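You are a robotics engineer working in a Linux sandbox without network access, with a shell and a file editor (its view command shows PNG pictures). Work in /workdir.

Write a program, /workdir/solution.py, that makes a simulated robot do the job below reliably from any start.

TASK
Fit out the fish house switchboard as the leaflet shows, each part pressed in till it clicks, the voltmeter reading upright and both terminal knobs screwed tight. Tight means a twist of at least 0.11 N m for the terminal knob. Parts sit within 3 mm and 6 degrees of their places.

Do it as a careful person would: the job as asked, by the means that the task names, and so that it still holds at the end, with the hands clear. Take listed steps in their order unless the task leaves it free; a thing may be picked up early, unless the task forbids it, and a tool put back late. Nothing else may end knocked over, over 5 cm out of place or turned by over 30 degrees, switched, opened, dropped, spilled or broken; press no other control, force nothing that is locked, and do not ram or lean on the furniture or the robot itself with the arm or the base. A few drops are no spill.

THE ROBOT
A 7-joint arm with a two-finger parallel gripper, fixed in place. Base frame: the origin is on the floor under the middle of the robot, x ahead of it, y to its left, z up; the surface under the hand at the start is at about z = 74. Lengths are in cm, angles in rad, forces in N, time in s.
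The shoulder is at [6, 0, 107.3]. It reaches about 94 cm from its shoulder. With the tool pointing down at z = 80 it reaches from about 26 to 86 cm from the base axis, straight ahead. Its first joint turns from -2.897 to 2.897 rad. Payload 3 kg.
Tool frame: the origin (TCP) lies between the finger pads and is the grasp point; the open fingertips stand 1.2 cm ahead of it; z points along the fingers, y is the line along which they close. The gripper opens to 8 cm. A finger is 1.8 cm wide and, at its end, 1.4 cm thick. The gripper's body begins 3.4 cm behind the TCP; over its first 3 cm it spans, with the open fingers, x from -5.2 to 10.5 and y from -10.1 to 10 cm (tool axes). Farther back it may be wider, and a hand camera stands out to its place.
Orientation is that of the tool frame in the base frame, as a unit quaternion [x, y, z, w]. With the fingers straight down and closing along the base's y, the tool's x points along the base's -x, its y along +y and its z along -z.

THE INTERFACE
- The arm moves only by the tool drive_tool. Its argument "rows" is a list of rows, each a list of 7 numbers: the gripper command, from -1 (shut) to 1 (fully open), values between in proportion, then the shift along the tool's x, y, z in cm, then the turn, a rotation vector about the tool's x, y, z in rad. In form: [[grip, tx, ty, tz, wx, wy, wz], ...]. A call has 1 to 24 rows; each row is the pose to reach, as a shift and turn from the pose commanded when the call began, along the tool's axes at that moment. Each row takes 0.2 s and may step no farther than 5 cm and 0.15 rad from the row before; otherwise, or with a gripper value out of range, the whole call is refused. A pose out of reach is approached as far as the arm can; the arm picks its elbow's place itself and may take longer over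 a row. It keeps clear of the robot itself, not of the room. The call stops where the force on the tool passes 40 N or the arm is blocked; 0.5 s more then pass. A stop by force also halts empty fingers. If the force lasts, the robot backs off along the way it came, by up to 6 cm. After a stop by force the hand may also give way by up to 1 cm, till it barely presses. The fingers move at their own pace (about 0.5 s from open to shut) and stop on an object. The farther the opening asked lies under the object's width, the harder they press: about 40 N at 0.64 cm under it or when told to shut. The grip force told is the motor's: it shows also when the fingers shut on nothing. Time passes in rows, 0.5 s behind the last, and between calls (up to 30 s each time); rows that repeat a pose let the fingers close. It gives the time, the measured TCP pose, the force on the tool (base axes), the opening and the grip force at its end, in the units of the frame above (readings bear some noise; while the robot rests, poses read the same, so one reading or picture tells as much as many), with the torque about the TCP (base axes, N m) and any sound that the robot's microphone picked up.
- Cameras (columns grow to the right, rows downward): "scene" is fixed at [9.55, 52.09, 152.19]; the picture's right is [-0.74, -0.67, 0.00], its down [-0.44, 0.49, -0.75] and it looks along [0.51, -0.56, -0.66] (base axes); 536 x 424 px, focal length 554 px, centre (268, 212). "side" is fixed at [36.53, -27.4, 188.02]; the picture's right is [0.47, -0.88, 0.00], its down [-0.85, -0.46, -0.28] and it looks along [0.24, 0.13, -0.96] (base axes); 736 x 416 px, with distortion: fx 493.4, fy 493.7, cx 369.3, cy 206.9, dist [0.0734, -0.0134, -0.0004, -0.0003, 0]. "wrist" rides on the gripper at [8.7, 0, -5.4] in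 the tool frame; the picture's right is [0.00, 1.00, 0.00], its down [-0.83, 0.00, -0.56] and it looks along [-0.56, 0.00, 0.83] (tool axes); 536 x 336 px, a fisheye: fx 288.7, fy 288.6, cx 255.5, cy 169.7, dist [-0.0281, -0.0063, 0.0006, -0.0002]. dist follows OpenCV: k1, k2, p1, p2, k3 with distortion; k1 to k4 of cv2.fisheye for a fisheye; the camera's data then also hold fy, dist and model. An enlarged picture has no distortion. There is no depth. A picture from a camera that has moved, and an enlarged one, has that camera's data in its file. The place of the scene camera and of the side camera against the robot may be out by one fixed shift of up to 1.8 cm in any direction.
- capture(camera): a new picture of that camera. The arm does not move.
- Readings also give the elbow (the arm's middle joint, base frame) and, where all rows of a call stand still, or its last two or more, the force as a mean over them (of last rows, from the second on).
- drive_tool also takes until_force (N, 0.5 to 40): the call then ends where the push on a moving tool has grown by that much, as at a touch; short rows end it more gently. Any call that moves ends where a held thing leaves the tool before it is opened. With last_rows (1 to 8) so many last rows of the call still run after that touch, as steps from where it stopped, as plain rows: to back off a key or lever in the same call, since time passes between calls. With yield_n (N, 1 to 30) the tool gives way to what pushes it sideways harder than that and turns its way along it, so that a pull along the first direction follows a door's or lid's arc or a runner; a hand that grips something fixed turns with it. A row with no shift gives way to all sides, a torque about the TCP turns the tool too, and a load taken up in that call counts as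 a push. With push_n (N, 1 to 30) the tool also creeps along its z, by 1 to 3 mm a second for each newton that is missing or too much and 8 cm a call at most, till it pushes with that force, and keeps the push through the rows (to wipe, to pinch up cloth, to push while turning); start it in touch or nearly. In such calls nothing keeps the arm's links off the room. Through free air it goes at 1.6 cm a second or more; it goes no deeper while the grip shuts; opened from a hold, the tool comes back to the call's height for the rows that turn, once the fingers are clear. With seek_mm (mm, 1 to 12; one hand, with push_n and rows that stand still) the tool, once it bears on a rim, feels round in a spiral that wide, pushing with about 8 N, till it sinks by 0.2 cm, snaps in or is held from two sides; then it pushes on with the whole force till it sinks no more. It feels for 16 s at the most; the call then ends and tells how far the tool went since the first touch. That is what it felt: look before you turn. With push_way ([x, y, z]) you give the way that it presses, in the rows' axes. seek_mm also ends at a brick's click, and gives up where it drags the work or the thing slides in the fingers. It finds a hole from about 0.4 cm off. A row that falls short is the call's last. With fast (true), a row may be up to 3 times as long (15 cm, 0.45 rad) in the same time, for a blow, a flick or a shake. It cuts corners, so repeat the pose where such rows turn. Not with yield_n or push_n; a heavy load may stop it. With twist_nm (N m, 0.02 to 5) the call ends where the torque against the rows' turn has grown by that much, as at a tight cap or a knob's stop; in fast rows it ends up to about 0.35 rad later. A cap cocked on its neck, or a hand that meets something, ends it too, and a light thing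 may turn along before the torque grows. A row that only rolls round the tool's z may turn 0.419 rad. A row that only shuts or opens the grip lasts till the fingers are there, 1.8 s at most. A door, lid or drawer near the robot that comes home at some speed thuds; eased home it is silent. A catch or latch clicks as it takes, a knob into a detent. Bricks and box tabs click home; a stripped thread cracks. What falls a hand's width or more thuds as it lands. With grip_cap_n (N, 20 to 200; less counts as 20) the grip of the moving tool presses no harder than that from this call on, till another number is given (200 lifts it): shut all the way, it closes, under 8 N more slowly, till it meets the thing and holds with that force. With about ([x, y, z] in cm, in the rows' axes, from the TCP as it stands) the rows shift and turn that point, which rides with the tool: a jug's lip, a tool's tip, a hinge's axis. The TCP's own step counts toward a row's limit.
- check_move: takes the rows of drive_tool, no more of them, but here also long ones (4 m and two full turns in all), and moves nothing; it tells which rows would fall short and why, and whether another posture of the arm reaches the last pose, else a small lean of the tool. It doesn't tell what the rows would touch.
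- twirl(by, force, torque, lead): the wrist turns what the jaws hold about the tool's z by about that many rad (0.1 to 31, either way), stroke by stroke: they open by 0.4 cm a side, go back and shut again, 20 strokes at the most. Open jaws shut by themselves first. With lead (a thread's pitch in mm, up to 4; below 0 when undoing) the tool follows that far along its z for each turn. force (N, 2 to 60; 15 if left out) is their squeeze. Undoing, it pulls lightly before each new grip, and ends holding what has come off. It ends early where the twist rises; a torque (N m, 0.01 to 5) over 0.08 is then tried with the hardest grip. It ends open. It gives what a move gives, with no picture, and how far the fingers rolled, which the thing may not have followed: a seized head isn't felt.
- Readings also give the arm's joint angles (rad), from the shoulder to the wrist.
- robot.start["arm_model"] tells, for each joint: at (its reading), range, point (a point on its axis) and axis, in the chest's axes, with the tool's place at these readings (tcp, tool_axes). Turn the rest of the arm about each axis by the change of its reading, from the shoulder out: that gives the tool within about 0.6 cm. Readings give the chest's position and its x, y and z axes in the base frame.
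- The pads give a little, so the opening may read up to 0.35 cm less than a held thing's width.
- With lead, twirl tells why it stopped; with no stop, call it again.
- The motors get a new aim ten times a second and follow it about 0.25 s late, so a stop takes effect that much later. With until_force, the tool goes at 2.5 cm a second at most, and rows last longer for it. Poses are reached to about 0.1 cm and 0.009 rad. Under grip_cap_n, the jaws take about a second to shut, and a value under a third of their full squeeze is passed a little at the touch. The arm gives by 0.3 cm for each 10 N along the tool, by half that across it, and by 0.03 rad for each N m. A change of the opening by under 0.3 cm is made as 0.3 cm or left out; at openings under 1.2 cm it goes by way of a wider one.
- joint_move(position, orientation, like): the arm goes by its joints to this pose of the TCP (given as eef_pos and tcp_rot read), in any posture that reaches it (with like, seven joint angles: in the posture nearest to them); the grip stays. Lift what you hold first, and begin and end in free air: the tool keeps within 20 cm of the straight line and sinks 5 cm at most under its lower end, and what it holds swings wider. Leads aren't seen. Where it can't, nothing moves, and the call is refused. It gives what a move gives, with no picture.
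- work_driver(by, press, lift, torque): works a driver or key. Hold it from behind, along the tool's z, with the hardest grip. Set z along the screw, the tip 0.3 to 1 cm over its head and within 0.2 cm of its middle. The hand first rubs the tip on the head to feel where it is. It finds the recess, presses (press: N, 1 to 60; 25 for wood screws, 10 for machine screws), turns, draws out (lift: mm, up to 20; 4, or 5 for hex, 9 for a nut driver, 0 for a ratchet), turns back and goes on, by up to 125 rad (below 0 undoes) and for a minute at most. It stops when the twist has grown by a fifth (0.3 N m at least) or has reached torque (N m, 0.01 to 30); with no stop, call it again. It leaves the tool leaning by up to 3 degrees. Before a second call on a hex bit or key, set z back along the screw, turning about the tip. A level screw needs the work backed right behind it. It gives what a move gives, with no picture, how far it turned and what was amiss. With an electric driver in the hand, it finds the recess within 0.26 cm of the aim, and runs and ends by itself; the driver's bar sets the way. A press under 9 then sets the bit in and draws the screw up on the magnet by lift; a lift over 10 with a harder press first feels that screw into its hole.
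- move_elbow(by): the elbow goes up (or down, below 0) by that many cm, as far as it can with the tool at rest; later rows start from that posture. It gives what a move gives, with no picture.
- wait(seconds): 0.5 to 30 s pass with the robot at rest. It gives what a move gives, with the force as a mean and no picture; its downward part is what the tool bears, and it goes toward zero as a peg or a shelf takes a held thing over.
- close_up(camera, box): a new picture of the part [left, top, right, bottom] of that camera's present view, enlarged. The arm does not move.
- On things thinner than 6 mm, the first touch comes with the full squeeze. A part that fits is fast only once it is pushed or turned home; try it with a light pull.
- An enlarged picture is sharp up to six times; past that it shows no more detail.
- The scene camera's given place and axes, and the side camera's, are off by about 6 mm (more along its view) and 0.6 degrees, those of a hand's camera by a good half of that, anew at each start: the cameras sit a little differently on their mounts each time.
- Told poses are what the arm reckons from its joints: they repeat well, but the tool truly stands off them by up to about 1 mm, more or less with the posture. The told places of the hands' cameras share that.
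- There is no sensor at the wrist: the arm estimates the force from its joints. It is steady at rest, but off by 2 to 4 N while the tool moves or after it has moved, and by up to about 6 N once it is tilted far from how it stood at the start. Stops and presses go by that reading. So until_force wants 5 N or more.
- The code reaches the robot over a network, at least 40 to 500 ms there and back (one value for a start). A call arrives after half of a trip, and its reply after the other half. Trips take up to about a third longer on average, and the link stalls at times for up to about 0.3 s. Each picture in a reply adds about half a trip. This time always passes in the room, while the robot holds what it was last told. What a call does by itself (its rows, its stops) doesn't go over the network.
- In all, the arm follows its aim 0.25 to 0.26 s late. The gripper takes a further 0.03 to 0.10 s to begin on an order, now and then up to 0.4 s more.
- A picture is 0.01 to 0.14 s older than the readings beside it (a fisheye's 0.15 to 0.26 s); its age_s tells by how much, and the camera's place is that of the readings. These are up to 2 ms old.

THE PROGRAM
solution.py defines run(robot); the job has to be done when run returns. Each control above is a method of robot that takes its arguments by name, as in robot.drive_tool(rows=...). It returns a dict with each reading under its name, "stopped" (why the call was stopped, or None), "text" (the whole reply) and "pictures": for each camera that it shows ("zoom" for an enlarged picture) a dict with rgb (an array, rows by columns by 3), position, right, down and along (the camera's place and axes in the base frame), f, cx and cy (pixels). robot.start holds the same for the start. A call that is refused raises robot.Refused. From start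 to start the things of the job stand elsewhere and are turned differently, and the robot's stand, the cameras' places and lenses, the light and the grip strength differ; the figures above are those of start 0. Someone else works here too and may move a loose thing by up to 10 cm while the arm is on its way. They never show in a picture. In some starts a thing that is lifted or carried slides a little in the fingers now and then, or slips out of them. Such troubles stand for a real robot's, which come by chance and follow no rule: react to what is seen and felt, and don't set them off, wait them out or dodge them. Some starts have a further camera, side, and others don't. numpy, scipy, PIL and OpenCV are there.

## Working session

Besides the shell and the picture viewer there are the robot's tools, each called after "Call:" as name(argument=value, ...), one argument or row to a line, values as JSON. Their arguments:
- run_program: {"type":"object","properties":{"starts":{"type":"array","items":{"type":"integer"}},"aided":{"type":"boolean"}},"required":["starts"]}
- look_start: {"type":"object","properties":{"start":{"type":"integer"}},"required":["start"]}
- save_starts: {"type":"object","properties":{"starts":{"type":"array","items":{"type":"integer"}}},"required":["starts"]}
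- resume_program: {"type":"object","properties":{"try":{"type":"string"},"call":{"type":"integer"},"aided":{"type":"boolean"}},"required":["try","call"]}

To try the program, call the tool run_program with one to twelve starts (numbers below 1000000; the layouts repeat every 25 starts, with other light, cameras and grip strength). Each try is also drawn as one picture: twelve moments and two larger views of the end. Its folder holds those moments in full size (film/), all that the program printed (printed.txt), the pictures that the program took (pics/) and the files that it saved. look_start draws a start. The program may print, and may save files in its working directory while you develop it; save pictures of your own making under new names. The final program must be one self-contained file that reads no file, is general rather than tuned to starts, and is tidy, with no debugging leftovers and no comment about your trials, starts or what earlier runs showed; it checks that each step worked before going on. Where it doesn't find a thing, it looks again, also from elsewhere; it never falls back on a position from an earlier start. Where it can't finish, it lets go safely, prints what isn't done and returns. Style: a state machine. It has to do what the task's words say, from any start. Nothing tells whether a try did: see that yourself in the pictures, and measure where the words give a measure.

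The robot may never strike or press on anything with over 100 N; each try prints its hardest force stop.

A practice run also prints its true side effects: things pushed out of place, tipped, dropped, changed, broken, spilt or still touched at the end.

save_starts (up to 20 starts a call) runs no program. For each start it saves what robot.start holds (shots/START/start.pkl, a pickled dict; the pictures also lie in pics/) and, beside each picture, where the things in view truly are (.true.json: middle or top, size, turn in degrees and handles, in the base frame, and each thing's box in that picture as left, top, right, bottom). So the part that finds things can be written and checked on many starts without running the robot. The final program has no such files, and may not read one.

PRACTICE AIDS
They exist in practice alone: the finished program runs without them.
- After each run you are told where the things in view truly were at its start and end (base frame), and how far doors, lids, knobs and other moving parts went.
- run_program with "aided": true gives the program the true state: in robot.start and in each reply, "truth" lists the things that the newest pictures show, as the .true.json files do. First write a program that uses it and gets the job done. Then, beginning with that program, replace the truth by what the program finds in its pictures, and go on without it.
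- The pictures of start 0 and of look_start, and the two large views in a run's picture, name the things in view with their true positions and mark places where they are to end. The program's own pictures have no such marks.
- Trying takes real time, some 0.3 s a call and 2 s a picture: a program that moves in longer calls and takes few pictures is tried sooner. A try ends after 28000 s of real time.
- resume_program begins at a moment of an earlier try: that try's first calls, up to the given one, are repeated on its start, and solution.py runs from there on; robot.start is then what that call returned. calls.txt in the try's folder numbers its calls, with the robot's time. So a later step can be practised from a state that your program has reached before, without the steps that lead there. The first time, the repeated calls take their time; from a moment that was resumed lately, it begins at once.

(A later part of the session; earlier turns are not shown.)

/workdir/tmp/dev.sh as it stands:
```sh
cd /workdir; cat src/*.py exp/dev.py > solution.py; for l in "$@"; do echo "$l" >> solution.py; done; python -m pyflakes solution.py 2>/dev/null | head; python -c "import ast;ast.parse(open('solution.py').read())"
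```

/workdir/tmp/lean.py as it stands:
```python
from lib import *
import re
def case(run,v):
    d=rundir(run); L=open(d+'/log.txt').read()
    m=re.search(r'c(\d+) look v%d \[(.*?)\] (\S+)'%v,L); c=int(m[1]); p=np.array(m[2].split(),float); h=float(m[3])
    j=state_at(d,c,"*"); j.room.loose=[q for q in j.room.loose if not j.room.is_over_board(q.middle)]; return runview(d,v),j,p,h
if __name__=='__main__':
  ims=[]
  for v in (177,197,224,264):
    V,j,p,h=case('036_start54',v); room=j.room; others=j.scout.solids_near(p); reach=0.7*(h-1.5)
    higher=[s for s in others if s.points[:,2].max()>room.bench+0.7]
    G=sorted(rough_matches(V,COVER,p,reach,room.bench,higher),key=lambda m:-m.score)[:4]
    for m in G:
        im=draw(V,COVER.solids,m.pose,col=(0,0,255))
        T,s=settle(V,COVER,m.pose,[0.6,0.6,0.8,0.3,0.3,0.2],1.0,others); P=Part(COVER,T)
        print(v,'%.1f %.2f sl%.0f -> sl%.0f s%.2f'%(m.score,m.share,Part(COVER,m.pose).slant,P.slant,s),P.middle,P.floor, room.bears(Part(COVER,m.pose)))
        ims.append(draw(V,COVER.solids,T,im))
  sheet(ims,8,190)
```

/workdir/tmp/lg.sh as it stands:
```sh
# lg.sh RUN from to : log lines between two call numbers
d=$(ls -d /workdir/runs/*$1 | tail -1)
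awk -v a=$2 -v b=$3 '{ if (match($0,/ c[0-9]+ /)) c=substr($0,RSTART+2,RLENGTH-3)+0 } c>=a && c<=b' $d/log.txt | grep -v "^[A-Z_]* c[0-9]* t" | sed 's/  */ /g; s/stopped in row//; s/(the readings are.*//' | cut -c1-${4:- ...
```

Call:
run_program(
  starts=[51,53,54,57,60,62,66,69],
)

```text
start 51: the program ran to its end; ended at 1776 s after 1135 calls; force stops 0; side effects: none; picture: runs/047_start51/film.png
truly, at the start (base frame, cm): flat fuse middle [60.1, -34.9, 74.2], turned 24.0 degrees; flat fuse middle [67.1, -10.4, 74.2], turned -131.0 degrees; flat fuse middle [47.9, -9.9, 74.2], turned -61.0 degrees; flat fuse middle [76.5, -1.5, 74.2], turned 57.0 degrees; flat fuse middle [48.1, 6.5, 74.2], turned -35.0 degrees; flat fuse middle [74.1, -13.4, 74.2], turned -121.0 degrees; fuse cover middle [46.0, -1.8, 75.2], turned 21.0 degrees; cube relay middle [35.5, 27.1, 75.4], turned -123.0 degrees; cube relay middle [48.6, 11.5, 75.4], turned 24.0 degrees; rocker switch middle [73.1, 48.0, 75.2], turned -75.0 degrees; rocker switch middle [73.0, 30.0, 75.2], turned 4.0 degrees; rocker switch middle [48.5, 17.0, 75.2], turned 9.0 degrees; voltmeter middle [80.3, 39.7, 75.8], turned 154.0 degrees; usb charger middle [42.8, 35.1, 75.8], turned 167.0 degrees; power outlet middle [52.5, 32.1, 75.8], turned -92.0 degrees; dome lamp middle [76.7, 10.1, 75.7], turned 99.0 degrees
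truly, at the end (base frame, cm): flat fuse middle [61.0, -2.5, 79.9], turned -90.0 degrees; flat fuse middle [58.4, 0.0, 79.9], turned -90.0 degrees; flat fuse middle [58.4, -2.5, 79.9], turned 90.0 degrees; flat fuse middle [76.5, -1.5, 74.2], turned 57.0 degrees; flat fuse middle [48.1, 6.5, 74.2], turned -35.0 degrees; flat fuse middle [74.1, -13.4, 74.2], turned -121.0 degrees; fuse cover middle [61.0, -1.3, 80.0], turned 90.0 degrees; cube relay middle [64.0, 19.5, 80.3], turned 90.0 degrees; cube relay middle [64.0, 13.8, 80.3], turned 90.0 degrees; rocker switch middle [58.0, 19.5, 78.1], turned -90.0 degrees; rocker switch middle [58.0, 13.8, 78.1], turned -90.0 degrees; rocker switch middle [58.0, 8.1, 78.1], turned -90.0 degrees; voltmeter middle [69.8, 19.5, 77.7], turned -90.0 degrees; usb charger middle [69.8, 13.8, 77.7], turned 90.0 degrees; power outlet middle [69.8, 8.1, 77.7], turned -130.0 degrees; dome lamp middle [64.0, 8.1, 78.2], turned 153.0 degrees
3[1]3[2]4D242 RECOVER>SURVEY@242 4[3]2[4]1D380 RECOVER>SURVEY@380 [5]2D443 RECOVER>SURVEY@443 [6]2D507 RECOVER>SURVEY@507 1SET_DOWN>SURVEY@533 2TW-10 [7]1TW13 [8]1[9]3[10]2D731 RECOVER>SURVEY@731 1[11]3[12]3D861 RECOVER>SURVEY@861 1[13]3D940 RECOVER>SURVEY@940 DRAG>SURVEY@959 1SET_DOWN>SURVEY@986 2[14]3D1077 RECOVER>SURVEY@1077 1ALIGN>PUT_BACK@1100 2[15]
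calls 1134 pics 155 t 1776.1 cpu 102 real 2047

start 53: the program ran to its end; ended at 1603 s after 1001 calls; force stops 1, the hardest at 40 N; side effects: none; picture: runs/047_start53/film.png
truly, at the start (base frame, cm): flat fuse middle [44.6, 15.8, 74.2], turned -53.0 degrees; flat fuse middle [47.7, 4.5, 74.2], turned -30.0 degrees; flat fuse middle [57.8, -24.4, 74.2], turned 110.0 degrees; flat fuse middle [65.5, -6.8, 74.2], turned 154.0 degrees; flat fuse middle [40.7, -18.6, 74.2], turned -145.0 degrees; flat fuse middle [47.7, -4.9, 74.2], turned -39.0 degrees; fuse cover middle [75.8, -9.4, 75.2], turned 28.0 degrees; cube relay middle [57.5, 42.4, 75.4], turned 125.0 degrees; cube relay middle [84.6, 42.7, 75.4], turned 59.0 degrees; rocker switch middle [46.2, 25.7, 75.2], turned -23.0 degrees; rocker switch middle [38.0, 38.9, 75.2], turned 8.0 degrees; rocker switch middle [52.6, 34.1, 75.2], turned -162.0 degrees; voltmeter middle [36.1, 29.9, 75.8], turned 119.0 degrees; usb charger middle [38.8, 21.1, 75.8], turned 52.0 degrees; power outlet middle [54.4, 53.2, 75.8], turned -46.0 degrees; dome lamp middle [77.0, 18.0, 75.7], turned -144.0 degrees
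truly, at the end (base frame, cm): flat fuse middle [44.6, 15.8, 74.2], turned -53.0 degrees; flat fuse middle [58.4, 4.9, 79.9], turned -90.0 degrees; flat fuse middle [58.4, 2.5, 80.0], turned -90.0 degrees; flat fuse middle [61.0, 2.4, 79.9], turned -90.0 degrees; flat fuse middle [40.7, -18.6, 74.2], turned -145.0 degrees; flat fuse middle [47.7, -4.9, 74.2], turned -39.0 degrees; fuse cover middle [61.0, 3.7, 80.0], turned 90.0 degrees; cube relay middle [64.0, 24.5, 80.3], turned 90.0 degrees; cube relay middle [64.0, 18.8, 80.3], turned -90.0 degrees; rocker switch middle [58.0, 24.5, 78.1], turned -90.0 degrees; rocker switch middle [58.0, 18.8, 78.1], turned -90.0 degrees; rocker switch middle [58.0, 13.1, 78.1], turned 90.0 degrees; voltmeter middle [69.8, 24.5, 77.7], turned -90.0 degrees; usb charger middle [69.8, 18.8, 77.7], turned 90.0 degrees; power outlet middle [69.8, 13.1, 77.7], turned -95.0 degrees; dome lamp middle [64.0, 13.1, 78.2], turned -129.0 degrees
3[1]2[2]3[3]1D218 RECOVER>SURVEY@218 1[4]1D260 RECOVER>SURVEY@260 [5]1D306 RECOVER>SURVEY@306 [6]2D364 RECOVER>SURVEY@364 1TW14 [7]2D433 RECOVER>SURVEY@433 1TW16 [8]1D485 RECOVER>SURVEY@485 1[9]3D570 RECOVER>SURVEY@570 DRAG>SURVEY@589 1SET_DOWN>SURVEY@614 3[10]2D706 RECOVER>SURVEY@706 1[11]3[12]2D824 RECOVER>SURVEY@824 1[13]3[14]3D964 RECOVER>SURVEY@964 1[15]
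calls 1001 pics 152 t 1602.5 cpu 116 real 1963

start 54: the program ran to its end; ended at 1819 s after 1169 calls; force stops 4, the hardest at 53 N; side effects: none; picture: runs/047_start54/film.png
truly, at the start (base frame, cm): flat fuse middle [29.6, -31.2, 74.2], turned -52.0 degrees; flat fuse middle [45.5, -25.8, 74.2], turned 58.0 degrees; flat fuse middle [22.3, -40.5, 74.2], turned -61.0 degrees; flat fuse middle [46.6, -21.5, 74.2], turned 146.0 degrees; flat fuse middle [42.3, -34.4, 74.2], turned 67.0 degrees; flat fuse middle [36.8, -22.7, 74.2], turned -28.0 degrees; fuse cover middle [27.0, -55.5, 75.2], turned 149.0 degrees; cube relay middle [50.4, -16.9, 75.4], turned -81.0 degrees; cube relay middle [83.0, -23.7, 75.4], turned -135.0 degrees; rocker switch middle [78.5, -2.5, 75.2], turned -144.0 degrees; rocker switch middle [79.9, -16.4, 75.2], turned 41.0 degrees; rocker switch middle [75.4, 13.2, 75.2], turned 170.0 degrees; voltmeter middle [64.0, -2.6, 75.8], turned -135.0 degrees; usb charger middle [88.7, -2.4, 75.8], turned -177.0 degrees; power outlet middle [54.4, -6.3, 75.8], turned -156.0 degrees; dome lamp middle [74.5, -10.8, 75.7], turned -103.0 degrees
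truly, at the end (base frame, cm): flat fuse middle [29.6, -31.2, 74.2], turned -52.0 degrees; flat fuse middle [51.8, -30.8, 80.0], turned 45.0 degrees; flat fuse middle [22.3, -40.5, 74.2], turned -61.0 degrees; flat fuse middle [52.0, -34.3, 79.9], turned -135.0 degrees; flat fuse middle [42.3, -34.4, 74.2], turned 67.0 degrees; flat fuse middle [50.1, -32.5, 79.9], turned -135.0 degrees; fuse cover middle [52.8, -33.5, 80.0], turned -135.0 degrees; cube relay middle [69.7, -20.9, 80.3], turned -135.0 degrees; cube relay middle [65.6, -24.9, 80.3], turned -135.0 degrees; rocker switch middle [65.4, -16.7, 78.1], turned -135.0 degrees; rocker switch middle [61.4, -20.7, 78.1], turned 45.0 degrees; rocker switch middle [57.4, -24.7, 78.1], turned -135.0 degrees; voltmeter middle [73.7, -25.0, 77.7], turned -135.0 degrees; usb charger middle [69.7, -29.0, 77.7], turned -136.0 degrees; power outlet middle [65.7, -33.0, 77.7], turned 169.0 degrees; dome lamp middle [61.6, -28.9, 78.2], turned -128.0 degrees
2CARRY>RECOVER@86 RECOVER>SURVEY@86 3[1]2CARRY>RECOVER@177 RECOVER>SURVEY@177 3D237 RECOVER>SURVEY@237 1PRESS>PRESS_ON_TOP@267 [2]2[3]1[4]1[5]2D391 RECOVER>SURVEY@391 [6]1TW16 [7]APPROACH>SURVEY@554 2D587 RECOVER>SURVEY@587 1SET_DOWN>SURVEY@612 3TW-8 [8]1D697 RECOVER>SURVEY@697 2[9]3D795 RECOVER>SURVEY@795 2[10]2[11]3D936 RECOVER>SURVEY@936 1[12]3D1013 RECOVER>SURVEY@1013 1[13]3[14]2D1132 RECOVER>SURVEY@1132 1[15]
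calls 1169 pics 175 t 1818.7 cpu 111 real 2266

start 57: the program ran to its end; ended at 2502 s after 1516 calls; force stops 3, the hardest at 54 N; side effects: none; picture: runs/047_start57/film.png
truly, at the start (base frame, cm): flat fuse middle [75.9, -27.6, 74.2], turned 24.0 degrees; flat fuse middle [69.1, -25.5, 74.2], turned -154.0 degrees; flat fuse middle [43.0, -13.9, 74.2], turned 52.0 degrees; flat fuse middle [72.4, -44.8, 74.2], turned 47.0 degrees; flat fuse middle [75.6, -33.3, 74.2], turned 129.0 degrees; flat fuse middle [64.2, -25.0, 74.2], turned 130.0 degrees; fuse cover middle [44.2, -23.6, 75.2], turned 58.0 degrees; cube relay middle [51.4, -14.2, 75.4], turned -40.0 degrees; cube relay middle [72.2, 44.7, 75.4], turned 98.0 degrees; rocker switch middle [52.6, 24.9, 75.2], turned -126.0 degrees; rocker switch middle [44.9, 3.6, 75.2], turned -77.0 degrees; rocker switch middle [52.1, -4.3, 75.2], turned 140.0 degrees; voltmeter middle [59.0, 26.9, 75.8], turned -169.0 degrees; usb charger middle [43.1, 10.5, 75.8], turned -50.0 degrees; power outlet middle [73.9, 34.4, 75.8], turned -78.0 degrees; dome lamp middle [36.5, 29.0, 75.7], turned -123.0 degrees
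truly, at the end (base frame, cm): flat fuse middle [61.0, -12.5, 79.9], turned -90.0 degrees; flat fuse middle [69.1, -25.5, 74.2], turned -154.0 degrees; flat fuse middle [43.0, -13.9, 74.2], turned 52.0 degrees; flat fuse middle [72.4, -44.8, 74.2], turned 47.0 degrees; flat fuse middle [58.4, -10.1, 79.9], turned -90.0 degrees; flat fuse middle [58.4, -12.6, 79.9], turned 90.0 degrees; fuse cover middle [60.5, -9.3, 80.6], turned 107.0 degrees; cube relay middle [64.0, 3.8, 80.3], turned -90.0 degrees; cube relay middle [64.0, 9.6, 80.3], turned 90.0 degrees; rocker switch middle [58.0, 9.5, 78.1], turned -90.0 degrees; rocker switch middle [58.0, 3.9, 78.1], turned -90.0 degrees; rocker switch middle [58.0, -1.9, 78.1], turned 90.0 degrees; voltmeter middle [69.8, 9.5, 77.7], turned -90.0 degrees; usb charger middle [69.8, 3.8, 77.7], turned -90.0 degrees; power outlet middle [69.8, -1.9, 77.7], turned 172.0 degrees; dome lamp middle [64.0, -1.9, 78.2], turned 144.0 degrees
3D110 RECOVER>SURVEY@110 1[1]3D186 RECOVER>SURVEY@186 1PRESS>PRESS_ON_TOP@215 [2]3D272 RECOVER>SURVEY@272 4[3]2D385 RECOVER>SURVEY@385 GRASP>SURVEY@406 GRASP>SURVEY@427 GRASP>SURVEY@450 APPROACH>SURVEY@563 APPROACH>SURVEY@664 APPROACH>SURVEY@753 GRASP>SURVEY@770 GRASP>SURVEY@787 GRASP>SURVEY@804 CHOOSE>FINISH@835 SKIP:fuse cover 1[4]1D876 RECOVER>SURVEY@876 [5]1TW-9 [6]2D968 RECOVER>SURVEY@968 2TW-13 [7]1D1035 RECOVER>SURVEY@1035 1SET_DOWN>SURVEY@1062 2[8]2D1138 RECOVER>SURVEY@1138 1[9]2D1203 RECOVER>SURVEY@1203 1[10]4[11]2[12]2D1376 RECOVER>SURVEY@1376 1[13]3D1454 RECOVER>SURVEY@1454 APPROACH>SURVEY@1467 2[14]
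calls 1515 pics 334 t 2501.4 cpu 502 real 3112

start 60: the program ran to its end; ended at 1602 s after 1053 calls; force stops 3, the hardest at 51 N; side effects: none; picture: runs/047_start60/film.png
truly, at the start (base frame, cm): flat fuse middle [38.8, -43.9, 74.2], turned -127.0 degrees; flat fuse middle [60.9, -30.7, 74.2], turned 136.0 degrees; flat fuse middle [75.7, -38.6, 74.2], turned -53.0 degrees; flat fuse middle [69.5, -31.6, 74.2], turned 118.0 degrees; flat fuse middle [78.9, -45.8, 74.2], turned -25.0 degrees; flat fuse middle [45.6, -35.6, 74.2], turned 23.0 degrees; fuse cover middle [59.5, -54.0, 75.2], turned -40.0 degrees; cube relay middle [55.4, 17.2, 75.4], turned -40.0 degrees; cube relay middle [48.9, 2.6, 75.4], turned 116.0 degrees; rocker switch middle [55.5, 34.6, 75.2], turned -134.0 degrees; rocker switch middle [81.2, 21.3, 75.2], turned -165.0 degrees; rocker switch middle [70.7, 12.1, 75.2], turned 175.0 degrees; voltmeter middle [93.9, 13.0, 75.8], turned -149.0 degrees; usb charger middle [61.0, 27.9, 75.8], turned 160.0 degrees; power outlet middle [43.2, 12.6, 75.8], turned 86.0 degrees; dome lamp middle [76.6, -6.0, 75.7], turned 25.0 degrees
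truly, at the end (base frame, cm): flat fuse middle [61.0, -22.6, 79.8], turned 90.0 degrees; flat fuse middle [58.4, -20.1, 79.9], turned 90.0 degrees; flat fuse middle [50.1, -23.2, 74.2], turned -36.0 degrees; flat fuse middle [69.5, -31.6, 74.2], turned 118.0 degrees; flat fuse middle [78.9, -45.8, 74.2], turned -25.0 degrees; flat fuse middle [58.4, -22.6, 79.9], turned 90.0 degrees; fuse cover middle [61.0, -21.3, 80.0], turned -90.0 degrees; cube relay middle [64.0, -0.5, 80.3], turned -90.0 degrees; cube relay middle [64.0, -6.2, 80.3], turned 90.0 degrees; rocker switch middle [58.0, -0.5, 78.1], turned 90.0 degrees; rocker switch middle [58.0, -6.2, 78.1], turned 90.0 degrees; rocker switch middle [58.0, -11.9, 78.1], turned 90.0 degrees; voltmeter middle [69.8, -0.5, 77.7], turned -89.0 degrees; usb charger middle [69.8, -6.2, 77.7], turned 90.0 degrees; power outlet middle [69.8, -11.9, 77.7], turned 43.0 degrees; dome lamp middle [64.0, -11.9, 78.2], turned 23.0 degrees
3D115 RECOVER>SURVEY@115 1PRESS>PRESS_ON_TOP@145 [1]3[2]2D248 RECOVER>SURVEY@248 3[3]1[4]2D360 RECOVER>SURVEY@360 [5]APPROACH>SURVEY@393 2[6]2TW9 [7]1D500 RECOVER>SURVEY@500 1SET_DOWN>SURVEY@525 2TW4 [8]2D612 RECOVER>SURVEY@612 1[9]4[10]2[11]3[12]2D850 RECOVER>SURVEY@850 1SET_DOWN>SURVEY@877 2[13]3[14]3D1020 RECOVER>SURVEY@1020 1[15]
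calls 1053 pics 144 t 1602.2 cpu 103 real 1869

start 62: the program ran to its end; ended at 1660 s after 1082 calls; force stops 7, the hardest at 53 N; side effects: none; picture: runs/047_start62/film.png
truly, at the start (base frame, cm): flat fuse middle [58.4, -20.3, 74.2], turned 125.0 degrees; flat fuse middle [68.3, -20.4, 74.2], turned 102.0 degrees; flat fuse middle [79.5, -9.4, 74.2], turned 114.0 degrees; flat fuse middle [48.9, -42.0, 74.2], turned 46.0 degrees; flat fuse middle [46.9, -9.3, 74.2], turned -109.0 degrees; flat fuse middle [74.4, -38.0, 74.2], turned -73.0 degrees; fuse cover middle [71.7, -28.3, 75.2], turned -165.0 degrees; cube relay middle [43.0, 7.6, 75.4], turned -40.0 degrees; cube relay middle [51.9, 8.4, 75.4], turned -89.0 degrees; rocker switch middle [37.4, 22.9, 75.2], turned -34.0 degrees; rocker switch middle [63.5, 29.4, 75.2], turned 150.0 degrees; rocker switch middle [44.9, 0.1, 75.2], turned -115.0 degrees; voltmeter middle [90.1, 27.5, 75.8], turned 91.0 degrees; usb charger middle [62.5, 18.8, 75.8], turned 3.0 degrees; power outlet middle [78.2, -3.2, 75.8], turned 154.0 degrees; dome lamp middle [68.3, 41.4, 75.7], turned 101.0 degrees
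truly, at the end (base frame, cm): flat fuse middle [58.4, -20.3, 74.2], turned 125.0 degrees; flat fuse middle [58.4, -10.1, 80.0], turned -90.0 degrees; flat fuse middle [79.5, -9.4, 74.2], turned 114.0 degrees; flat fuse middle [61.0, -12.6, 79.9], turned -90.0 degrees; flat fuse middle [46.9, -9.3, 74.2], turned -109.0 degrees; flat fuse middle [58.4, -12.6, 79.9], turned 90.0 degrees; fuse cover middle [61.0, -11.3, 80.0], turned -90.0 degrees; cube relay middle [64.0, 9.5, 80.4], turned 90.0 degrees; cube relay middle [64.0, 3.8, 80.3], turned -90.0 degrees; rocker switch middle [58.0, 9.5, 78.1], turned -90.0 degrees; rocker switch middle [58.0, 3.8, 78.1], turned 90.0 degrees; rocker switch middle [58.0, -1.9, 78.1], turned -90.0 degrees; voltmeter middle [69.8, 9.5, 77.7], turned -90.0 degrees; usb charger middle [69.8, 3.8, 77.7], turned -90.0 degrees; power outlet middle [69.8, -1.9, 77.7], turned 157.0 degrees; dome lamp middle [64.0, -1.9, 78.2], turned 34.0 degrees
3[1]1CARRY>RECOVER@135 RECOVER>SURVEY@135 2D174 RECOVER>SURVEY@174 1PRESS>PRESS_ON_TOP@203 [2]2D244 RECOVER>SURVEY@244 4[3]1D343 RECOVER>SURVEY@343 1[4]1D390 RECOVER>SURVEY@390 [5]1D432 RECOVER>SURVEY@432 [6]2D493 RECOVER>SURVEY@493 1TW-11 [7]1D543 RECOVER>SURVEY@543 1TW-13 [8]1D593 RECOVER>SURVEY@593 1[9]2[10]1CARRY>RECOVER@684 RECOVER>SURVEY@684 1SET_DOWN>SURVEY@705 3[11]3[12]2D850 RECOVER>SURVEY@850 1[13]2D920 RECOVER>SURVEY@920 1[14]3D998 RECOVER>SURVEY@998 1PRESS>PRESS_ON_TOP@1043 LOOSE@1055 1[15]
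calls 1082 pics 176 t 1659.8 cpu 119 real 2022

start 66: the program ran to its end; ended at 1707 s after 1002 calls; force stops 6, the hardest at 52 N; side effects: none; picture: runs/047_start66/film.png
truly, at the start (base frame, cm): flat fuse middle [43.9, -3.1, 74.2], turned 56.0 degrees; flat fuse middle [80.4, -2.4, 74.2], turned -128.0 degrees; flat fuse middle [49.6, -8.7, 74.2], turned -139.0 degrees; flat fuse middle [76.9, -12.6, 74.2], turned 180.0 degrees; flat fuse middle [82.8, -38.3, 74.2], turned 162.0 degrees; flat fuse middle [65.2, -28.6, 74.2], turned -74.0 degrees; fuse cover middle [74.2, -27.7, 75.2], turned 115.0 degrees; cube relay middle [61.0, 29.4, 75.4], turned 124.0 degrees; cube relay middle [84.4, 34.9, 75.4], turned 59.0 degrees; rocker switch middle [86.4, 25.9, 75.2], turned 106.0 degrees; rocker switch middle [68.3, 25.1, 75.2], turned 1.0 degrees; rocker switch middle [69.7, 32.4, 75.2], turned 73.0 degrees; voltmeter middle [37.4, 34.5, 75.8], turned 156.0 degrees; usb charger middle [48.7, 10.0, 75.8], turned -64.0 degrees; power outlet middle [66.8, 38.4, 75.8], turned 39.0 degrees; dome lamp middle [79.0, 14.8, 75.7], turned 123.0 degrees
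truly, at the end (base frame, cm): flat fuse middle [61.0, -12.6, 79.9], turned -90.0 degrees; flat fuse middle [58.4, -10.1, 79.9], turned -90.0 degrees; flat fuse middle [49.6, -8.7, 74.2], turned -139.0 degrees; flat fuse middle [76.9, -12.6, 74.2], turned 180.0 degrees; flat fuse middle [82.8, -38.3, 74.2], turned 162.0 degrees; flat fuse middle [58.4, -12.6, 79.9], turned -90.0 degrees; fuse cover middle [61.0, -11.3, 80.0], turned 90.0 degrees; cube relay middle [64.0, 9.5, 80.3], turned 90.0 degrees; cube relay middle [64.0, 3.8, 80.3], turned 90.0 degrees; rocker switch middle [58.0, 9.5, 78.1], turned 90.0 degrees; rocker switch middle [58.0, 3.8, 78.1], turned -90.0 degrees; rocker switch middle [58.0, -1.9, 78.1], turned 90.0 degrees; voltmeter middle [69.8, 9.5, 77.7], turned -90.0 degrees; usb charger middle [69.8, 3.8, 77.7], turned -90.0 degrees; power outlet middle [69.8, -1.9, 77.7], turned -4.0 degrees; dome lamp middle [64.0, -1.9, 78.2], turned 119.0 degrees
3D103 RECOVER>SURVEY@103 1PRESS>PRESS_ON_TOP@132 [1]3[2]3[3]1D278 RECOVER>SURVEY@278 1[4]1D325 RECOVER>SURVEY@325 [5]2[6]1D412 RECOVER>SURVEY@412 2TW8 [7]2D502 RECOVER>SURVEY@502 1TW-12 [8]1D551 RECOVER>SURVEY@551 1[9]3D634 RECOVER>SURVEY@634 1[10]2[11]2D734 RECOVER>SURVEY@734 1CARRY>RECOVER@751 RECOVER>SURVEY@751 1[12]3[13]3D880 RECOVER>SURVEY@880 2[14]2D954 RECOVER>SURVEY@954 1PRESS>PRESS_ON_TOP@991 [15]
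calls 1002 pics 138 t 1707.3 cpu 145 real 1990

start 69: the program ran to its end; ended at 1703 s after 1080 calls; force stops 2, the hardest at 52 N; side effects: none; picture: runs/047_start69/film.png
truly, at the start (base frame, cm): flat fuse middle [55.6, 28.8, 74.2], turned 60.0 degrees; flat fuse middle [71.3, 4.1, 74.2], turned -53.0 degrees; flat fuse middle [68.1, -3.8, 74.2], turned 109.0 degrees; flat fuse middle [48.4, -11.9, 74.2], turned -23.0 degrees; flat fuse middle [50.3, 26.2, 74.2], turned 33.0 degrees; flat fuse middle [50.0, 20.1, 74.2], turned 61.0 degrees; fuse cover middle [84.3, 4.8, 75.2], turned -34.0 degrees; cube relay middle [40.4, 40.1, 75.4], turned 121.0 degrees; cube relay middle [46.3, 64.3, 75.4], turned -129.0 degrees; rocker switch middle [57.4, 47.1, 75.2], turned 109.0 degrees; rocker switch middle [48.0, 56.2, 75.2], turned 63.0 degrees; rocker switch middle [57.1, 23.5, 75.2], turned 165.0 degrees; voltmeter middle [85.0, 32.1, 75.8], turned 23.0 degrees; usb charger middle [73.0, 51.1, 75.8], turned -140.0 degrees; power outlet middle [60.0, 66.9, 75.8], turned -151.0 degrees; dome lamp middle [63.1, 54.8, 75.7], turned 90.0 degrees
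truly, at the end (base frame, cm): flat fuse middle [55.6, 28.8, 74.2], turned 60.0 degrees; flat fuse middle [71.3, 4.1, 74.2], turned -53.0 degrees; flat fuse middle [63.4, 17.5, 79.9], turned -90.0 degrees; flat fuse middle [66.0, 17.4, 79.9], turned -90.0 degrees; flat fuse middle [63.4, 19.9, 80.0], turned -90.0 degrees; flat fuse middle [50.0, 20.1, 74.2], turned 61.0 degrees; fuse cover middle [66.0, 18.7, 80.0], turned -90.0 degrees; cube relay middle [69.0, 39.5, 80.4], turned 90.0 degrees; cube relay middle [69.0, 33.8, 80.3], turned 90.0 degrees; rocker switch middle [63.0, 39.5, 78.1], turned 90.0 degrees; rocker switch middle [63.0, 33.8, 78.1], turned 90.0 degrees; rocker switch middle [63.0, 28.1, 78.1], turned 90.0 degrees; voltmeter middle [74.8, 39.5, 77.7], turned -90.0 degrees; usb charger middle [74.8, 33.8, 77.7], turned -90.0 degrees; power outlet middle [74.8, 28.1, 77.7], turned 165.0 degrees; dome lamp middle [69.0, 28.1, 78.2], turned -101.0 degrees
2D83 RECOVER>SURVEY@83 1PRESS>PRESS_ON_TOP@112 [1]3D170 RECOVER>SURVEY@170 1PRESS>PRESS_ON_TOP@199 [2]3[3]1D278 RECOVER>SURVEY@278 1[4]1[5]1[6]2D397 RECOVER>SURVEY@397 2TW-5 [7]2D481 RECOVER>SURVEY@481 2TW-13 [8]2[9]2D605 RECOVER>SURVEY@605 1SET_DOWN>SURVEY@630 3[10]2D720 RECOVER>SURVEY@720 1[11]2SET_DOWN>PUT_BACK@778 3[12]3D871 RECOVER>SURVEY@871 1[13]3[14]3D1024 RECOVER>SURVEY@1024 2[15]
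calls 1080 pics 142 t 1702.9 cpu 110 real 1999
```

```bash
cd /workdir; sh tmp/lg.sh 047_start57 378 470 190 | head -130; grep -n ">>" runs/047_start57/log.txt | sed -n 12,30p
```

```text
 c378 t486 rows 5u at [ 38.98 -38.04 76.17] err [-0.03 -0. -0. ] 0.3 F [ 4.9 -1.2 -1.9] w 7.0 
 c379 t487 rows 1 at [ 38.96 -38.03 76.15] err [-0.05 0.01 -0.02] 0.2 F [ 5.1 -1.3 -1.6] w 5.61 
 c380 t488 rows 2 at [ 38.99 -38. 82.05] err [-0.02 0.04 0.01] 0.3 F [ 2.6 -0.9 -2.2] w 5.61 
 c381 t489 rows 1 at [ 39.01 -38.01 86.06] err [0. 0.03 0.02] 0.3 F [ 0.7 0.2 -0.5] w 5.61 
 c382 t491 swing at [ 60.87 -11.23 86.01] err [-0.03 0.06 -0.03] q [-0.2 0.4 0. 2.2 -0. 0.6 -3.3] dq 0.03 w 5.61 
 c383 t492 rows 1 at [ 60.9 -11.3 83.84] err [ 0. -0.01 0.05] 0.1 F [ 2.9 0.8 -1.5] w 5.61 
 c384 t493 rows 1 at [ 60.9 -11.27 85.59] err [0. 0.02 0.02] 0.2 F [ 2.3 -0.2 -1.9] w 5.61 
 c385 t494 rows 1 at [ 60.91 -11.27 85.58] err [0.01 0.02 0.01] 0.2 F [ 2. -0.3 -1.7] w 7.0 
 DROP c385 fuse cover [ 60.91 -11.27 85.58] 
 c386 t495 rows 1 at [ 60.91 -11.28 85.58] err [ 0. -0.01 0. ] 0.0 F [ 2.3 -0.2 -1.9] w 7.99 
 c387 t498 swing at [56.71 -7.47 95.6 ] err [ 0.04 0.04 -0.01] q [-0.1 -0. -0. 2.5 -0.7 0.4 -2. ] dq 0.05 w 7.99 
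 c389 look v71
 c390 look v72 [ 54.9 -28.96 75.78] 9
 rack fit [-0.05 -0.05 -0. ] 0.43 0.66 len 65 [ 54.85 -29.02 75.78]
 c391 look v73 [52.88 -7.97 74.99] 3.431271185834878
 recognise at [52.88 -7.97 74.99] -> None
 c392 t502 swing at [55.26 -8.11 91.85] err [0.02 0.04 0.01] q [-0.1 0. -0.1 2.6 -0.9 0.3 -1.8] dq 0.07 w 7.99 
 c394 look v74
 c395 look v75 [ 54.9 -28.96 75.78] 9
 rack fit [-0.02 -0.05 -0.01] 0.37 0.83 len 65 [ 54.87 -29.02 75.77]
 c396 look v76 [53.06 -7.63 74.99] 3.0886135817000504
 recognise at [53.06 -7.63 74.99] -> None
 c397 look v77 [ 59.42 -12. 78.22] 8
 recognise at [ 59.42 -12. 78.22] -> fuse cover [58.83 -7.8 80.52] sl26 y116
 >> 3 fuse cover [58.83 -7.8 80.52] sl26 y116 -> bench [ 58.89 -46.53 75.31] tilt 0 width None
 c398 t512 rows 1 at [55.22 -8.13 91.85] err [-0.02 0.02 0.01] 0.3 F [ 3.2 3. -0.2] w 7.1 
 c399 t514 swing at [58.78 -7.78 85.8 ] err [-0.05 0.02 -0.02] q [-0.1 0.3 -0. 2.3 0. 0.6 -0.7] dq 0.03 w 7.1 
 c401 look v78 [58.83 -7.8 80.52] 6.724894735781765
 look_again fuse cover [58.83 -7.8 80.52] sl26 y116 -> fuse cover [58.75 -7.82 80.63] sl28 y117 0.89
 c402 t516 rows 1 at [58.69 -7.71 85.93] err [-0.01 0.07 0.01] 0.1 F [ 3.1 0.7 -1.1] w 7.1 
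 c403 t518 rows 3u at [58.65 -7.77 83.44] err [-0.05 0.01 0.02] 0.1 F [ 1.5 -1. 0.6] w 7.1 
 c404 t519 rows 1 at [58.83 -7.89 84. ] err [ 0.13 -0.11 0.58] 0.5 F [ 1.9 -5.1 10.4] w 0.0 M [ 0.34 0.27 -0.03] 
 c405 t521 rows 1 at [58.85 -7.89 84.09] err [ 0.15 -0.11 0.67] 0.4 F [ 1.3 -2.7 0.9] w 7.13 
 c406 t522 rows 1 at [58.7 -7.78 85.91] err [ 0. -0. -0.01] 0.1 F [ 3.5 0.1 -0.5] w 7.13 
 c407 t523 rows 1 at [58.71 -7.78 85.92] err [ 0.01 -0. -0. ] 0.1 F [ 3.5 0. -0.3] w 7.99 
 c408 t525 swing at [63.99 -5.68 95.66] err [-0.03 0.06 0.05] q [-0. 0.4 -0. 1.7 -0.2 1.4 -0.4] dq 0.02 w 7.99 
 c410 look v79
 c411 look v80 [ 54.9 -28.96 75.78] 9
 rack fit [-0.02 0.01 -0. ] 0.47 0.88 len 65 [ 54.88 -28.96 75.77]
 c412 look v81 [53.1 -7.72 74.99] 3.6650463529960526
 recognise at [53.1 -7.72 74.99] -> None
 c413 t529 swing at [ 64.86 -10.29 91.79] err [ 0.01 0.01 -0.05] q [-0.1 0.5 0. 1.7 -0.2 1.3 -0.3] dq 0.00 w 7.99 
 c415 look v82
 c416 look v83 [ 54.9 -28.96 75.78] 9
 rack fit [-0.04 0.01 -0.01] 0.38 0.83 len 65 [ 54.86 -28.95 75.76]
 c417 look v84 [53.04 -7.48 74.99] 3.3179781453296657
 recognise at [53.04 -7.48 74.99] -> None
 c418 look v85 [ 59.42 -12. 78.22] 8
 recognise at [ 59.42 -12. 78.22] -> fuse cover [58.65 -7.77 80.52] sl26 y119
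 >> 3 fuse cover [58.65 -7.77 80.52] sl26 y119 -> bench [ 58.92 -46.52 75.28] tilt 18 width None
 c419 t538 rows 1 at [ 64.86 -10.29 91.8 ] err [ 0.01 0.01 -0.04] 0.1 F [ 2.5 0.9 -0.6] w 6.9 
 c420 t540 swing at [58.7 -7.69 85.99] err [ 0.01 0.05 -0.02] q [-0.1 0.4 0. 2.1 -0.2 0.9 -0.4] dq 0.03 w 6.9 
 c422 look v86 [58.65 -7.77 80.52] 6.724894735781765
 look_again fuse cover [58.65 -7.77 80.52] sl26 y119 -> fuse cover [58.63 -7.77 80.6 ] sl27 y120 0.93
 c423 t542 rows 1 at [58.67 -7.66 86.09] err [0.05 0.04 0.01] 0.1 F [ 0.2 1.6 -1.3] w 6.9 
 c424 t544 rows 3u at [58.66 -7.71 83.53] err [ 0.04 -0.01 -0.05] 0.1 F [ 1.6 -1.4 0. ] w 6.9 
 c425 t545 rows 1 at [58.95 -7.9 84.33] err [ 0.33 -0.2 0.75] 0.7 F [ 3.5 -4.4 15.5] w 0.0 M [0.01 0.32 0.01] 
 c426 t547 rows 1 at [58.96 -7.88 84.28] err [ 0.34 -0.18 0.7 ] 0.8 F [2.2 0.1 1.9] w 6.9 
 c427 t548 rows 1 at [58.66 -7.68 86.08] err [0.04 0.02 0. ] 0.2 F [ 0.7 0.8 -2. ] w 6.9 
 c428 t548 rows 1 at [58.66 -7.67 86.07] err [ 0.04 0.03 -0.01] 0.2 F [ 0.6 0.3 -2.2] w 7.99 
 c429 t550 swing at [63.88 -5.66 95.6 ] err [-0.02 0.03 -0.01] q [-0.1 0.4 0. 1.7 -0.2 1.4 -0.3] dq 0.03 w 7.99 
 c431 look v87
 c432 look v88 [ 54.9 -28.96 75.78] 9
 rack fit [-0.02 0.01 -0. ] 0.45 0.88 len 65 [ 54.87 -28.95 75.77]
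 c433 look v89 [53.23 -7.47 74.99] 3.771278487161734
 recognise at [53.23 -7.47 74.99] -> None
 c434 t554 swing at [ 64.91 -10.25 91.77] err [ 0.06 0.05 -0.07] q [-0.1 0.5 -0. 1.7 -0.2 1.3 -0.4] dq 0.00 w 7.99 
 c436 look v90
 c437 look v91 [ 54.9 -28.96 75.78] 9
 rack fit [-0.05 0.04 -0.02] 0.40 0.83 len 65 [ 54.84 -28.93 75.76]
 c438 look v92 [53.12 -7.4 74.99] 3.2841398859850868
 recognise at [53.12 -7.4 74.99] -> None
 c439 look v93 [ 59.42 -12. 78.22] 8
 recognise at [ 59.42 -12. 78.22] -> fuse cover [58.78 -7.97 80.51] sl25 y112
 >> 3 fuse cover [58.78 -7.97 80.51] sl25 y112 -> board [ 60.92 -11.3 78.81] tilt 1 width 5.66
 c440 t563 rows 1 at [ 64.86 -10.3 91.79] err [ 0.01 0. -0.05] 0.2 F [ 3.1 2.2 -0.6] w 7.0 
 c441 t565 swing at [58.54 -7.56 85.94] err [-0.08 0.02 0.02] q [-0.1 0.3 -0. 2.3 -0.9 0.5 0.3] dq 0.01 w 7.0 
 c442 t566 rows 1 at [58.62 -7.58 83.88] err [-0. -0. -0.04] 0.4 F [ 2.7 -1.1 -0.3] w 7.0 
 c444 look v94 [58.78 -7.97 80.51] 6.724894735781765
 look_again fuse cover [58.78 -7.97 80.51] sl25 y112 -> fuse cover [58.78 -7.99 80.53] sl26 y114 0.79
 c445 t568 rows 1 at [58.6 -7.61 83.9 ] err [-0. -0.02 -0.03] 0.2 F [ 3.5 -1.2 -0.2] w 7.0 
 c446 t570 rows 3u at [58.66 -7.53 81.57] err [0.06 0.06 0.14] 0.2 F [ 2.8 -0.5 0.9] w 7.0 STOP  3: the force on the tool changed by as much as was asked; the commanded pose now lies on the 
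 c447 t571 rows 1 at [58.54 -7.64 81.69] err [-0.06 -0.05 0.02] 0.4 F [ 2.7 -1. 0.4] w 7.0 
 c448 t572 rows 1 at [58.3 -5.99 81.5 ] err [-0.3 1.6 -0.17] 2.2 F [-6.6 32.5 -0.7] w 1.72 
 c449 t575 rows 1 at [58.02 -4.82 81.58] err [-0.58 2.77 -0.09] 4.0 F [ 2.1 -0.7 -0.6] w 6.93 
 c450 t576 rows 1 at [58.56 -7.83 84.19] err [-0.04 -0.24 0.02] 3.9 F [ 2. -1.6 1.4] w 6.93 
 c451 t577 rows 1 at [58.57 -7.82 84.2 ] err [-0.03 -0.23 0.03] 4.0 F [ 2. -1.8 1.3] w 7.99 
 c452 t579 swing at [64.1 -5.94 95.67] err [ 0.04 -0.01 0.06] q [-0.1 0.5 0. 1.7 -0.2 1.4 -0.4] dq 0.00 w 7.99 
 c454 look v95
 c455 look v96 [ 54.9 -28.96 75.78] 9
 rack fit [-0.02 -0.01 -0.01] 0.47 0.88 len 65 [ 54.88 -28.97 75.77]
 c456 t582 swing at [ 64.83 -10.35 91.86] err [-0.02 -0.05 0.02] q [-0.1 0.5 -0. 1.7 -0.2 1.3 -0.4] dq 0.03 w 7.99 
 c458 look v97
 c459 look v98 [ 54.9 -28.96 75.78] 9
 rack fit [-0.05 0.02 -0.02] 0.41 0.82 len 65 [ 54.85 -28.95 75.76]
 c460 look v99 [ 59.42 -12. 78.22] 8
 recognise at [ 59.42 -12. 78.22] -> None
 c461 t591 swing at [64.46 0.66 91.86] err [0.02 0. 0.04] q [ 0.1 0.5 0. 1.7 -0.2 1.3 -0.3] dq 0.00 w 7.99 
 c463 look v100
 c464 look v101 [59.42 -2. 78.21] 8
 recognise at [59.42 -2. 78.21] -> None
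 c465 t598 swing at [ 73.8 -10.18 91.77] err [ 0.01 -0.05 -0.04] q [-0.1 0.9 -0. 1.1 -0.2 1.6 -0.4] dq 0.01 w 7.99 
 c467 look v102
 c468 look v103 [ 68.42 -12. 78.19] 8
 recognise at [ 68.42 -12. 78.19] -> None
 c469 t606 swing at [73.36 0.59 91.75] err [-0.07 -0.1 -0.05] q [ 0.1 0.8 0. 1.2 -0.2 1.5 -0.4] dq 0.00 w 7.99 
404:  >> 2 blue fuse [ 58.32 -12.55  80.36] sl1 y-90 -> bench [ 42.93 -34.    74.66] tilt 0 width 0.48
427:  >> 2 blue fuse [ 42.92 -34.    74.95] sl1 y-120 -> board [ 58.32 -12.55  79.62] tilt -1 width 0.48
435:  >> 2 blue fuse [ 43.32 -34.52  74.23] sl89 y-30 -> bench [ 38.92 -41.71  74.23] tilt 0 width 1.88
457:  >> 2 blue fuse [ 38.93 -42.    74.23] sl89 y-90 -> rack [ 53.1  -24.77  75.78] tilt 50 width 1.88
484:  >> 2 blue fuse [ 53.1  -24.77  76.07] sl0 y-90 -> board [ 58.32 -12.55  79.62] tilt 0 width 0.48
516:  >> 3 fuse cover [ 44.09 -23.59  75.18] sl0 y58 -> bench [ 38.92 -38.    74.  ] tilt -6 width 5.66
537:  >> 3 fuse cover [ 38.92 -38.    75.2 ] sl0 y28 -> board [ 60.92 -11.3   78.81] tilt 0 width 5.66
576:  >> 3 fuse cover [58.83 -7.8  80.52] sl26 y116 -> bench [ 58.89 -46.53  75.31] tilt 0 width None
607:  >> 3 fuse cover [58.65 -7.77 80.52] sl26 y119 -> bench [ 58.92 -46.52  75.28] tilt 18 width None
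638:  >> 3 fuse cover [58.78 -7.97 80.51] sl25 y112 -> board [ 60.92 -11.3   78.81] tilt 1 width 5.66
787:  >> 3 fuse cover [57.62  5.19 82.41] sl90 y180 -> bench [64.11 42.   78.22] tilt 0 width None
906:  >> 3 fuse cover [57.27  9.67 80.04] sl94 y176 -> bench [55.98 38.53 78.92] tilt 0 width None
914:  >> 3 fuse cover [59.4  11.92 81.41] sl175 y89 -> bench [39.99 42.5  78.55] tilt -6 width 5.66
1025:  >> 3 fuse cover [57.62  5.18 82.42] sl90 y-180 -> bench [64.11 42.   78.22] tilt 0 width None
1043:  >> 3 fuse cover [57.63  5.17 82.41] sl90 y180 -> bench [64.11 42.   78.22] tilt 0 width None
1067:  >> 3 fuse cover [57.61  5.19 82.42] sl90 y180 -> bench [64.11 42.   78.22] tilt 0 width None
1091:  >> 3 fuse cover [57.62  5.17 82.41] sl90 y180 -> bench [64.11 42.   78.22] tilt 18 width None
1147:  >> 3 red knob [ 77.13 -18.43  74.89] sl0 y3 -> board [70.12 -8.8  78.99] tilt 0 width 2.0
1188:  >> 4 black knob [ 47.54 -40.76  74.89] sl0 y0 -> board [ 70.12 -13.8   78.99] tilt -0 width 2.0
```

```bash
cd /workdir/tmp && cat pvs.py dbg1.py; FIRST=3 OMP_NUM_THREADS=1 python pvs.py 047_start57:77,78,86,94,99,103
```

```text
from lib import *
ims=[]
for a in sys.argv[1:]:
    r,ns=a.split(':')
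    for n in map(int,ns.split(',')):
        im=runview(rundir(r),n).raw[:,:,::-1].copy(); cv2.putText(im,'%s:%d'%(r[-2:],n),(5,30),0,1,(0,255,255),2); ims.append(im)
sheet(ims,min(4,len(ims)),380 if len(ims)>2 else 536)
from lean import *
import lib
def pd(p): return '%s %s sl%.0f'%(p.kind.name,p.middle,p.slant)
_bg=lib.best_guess
def best_guess(view,g,*a,**k):
    o=_bg(view,g,*a,**k); print('  guesses',len(g),'top %.1f'%max([m.score for _,m in g]+[0]),'->',o[0] and pd(o[0]),'%.2f'%o[1],o[0] and 'nov %.2f'%novelty(view,o[0])); return o
lib.best_guess=best_guess
ims=[]
for a in sys.argv[2:]:
  r,ns=a.split(':')
  for v in map(int,ns.split(',')):
    V,j,p,h=case(r,v); room=j.room; kinds=[eval(sys.argv[1])]
    room.open_seats=lambda k:[room.board@s for o,s in STEPS if o.family==k.family and not any(np.linalg.norm((f.pose-room.board@s)[:3,3])<1 for f in room.fitted)]
    print('=====',r,v)
    part=recognise(V,room,p,6 if h==8 else max(1.5,0.7*(h-1.5)),kinds,j.scout.solids_near(p)); im=V.raw[:,:,::-1].copy()
    print('->',part and pd(part))
    if part: draw(V,part.kind.solids,part.pose,im)
    ims.append(im)
sheet(ims,min(4,len(ims)),380)
```

View /workdir/tmp/a.png

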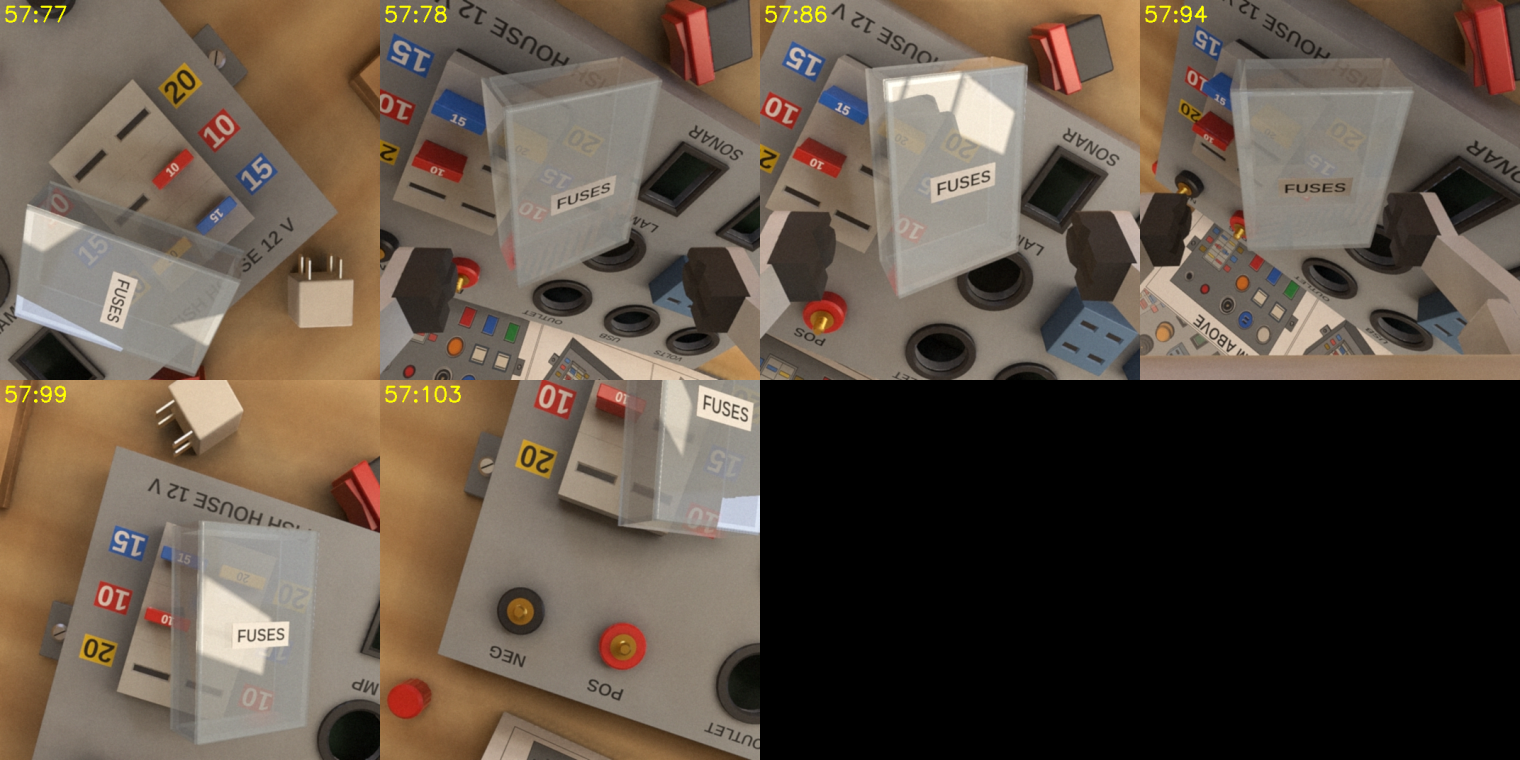

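```bash
cd /workdir && sh tmp/dev.sh; grep -c DROP solution.py
```

```text
0
```

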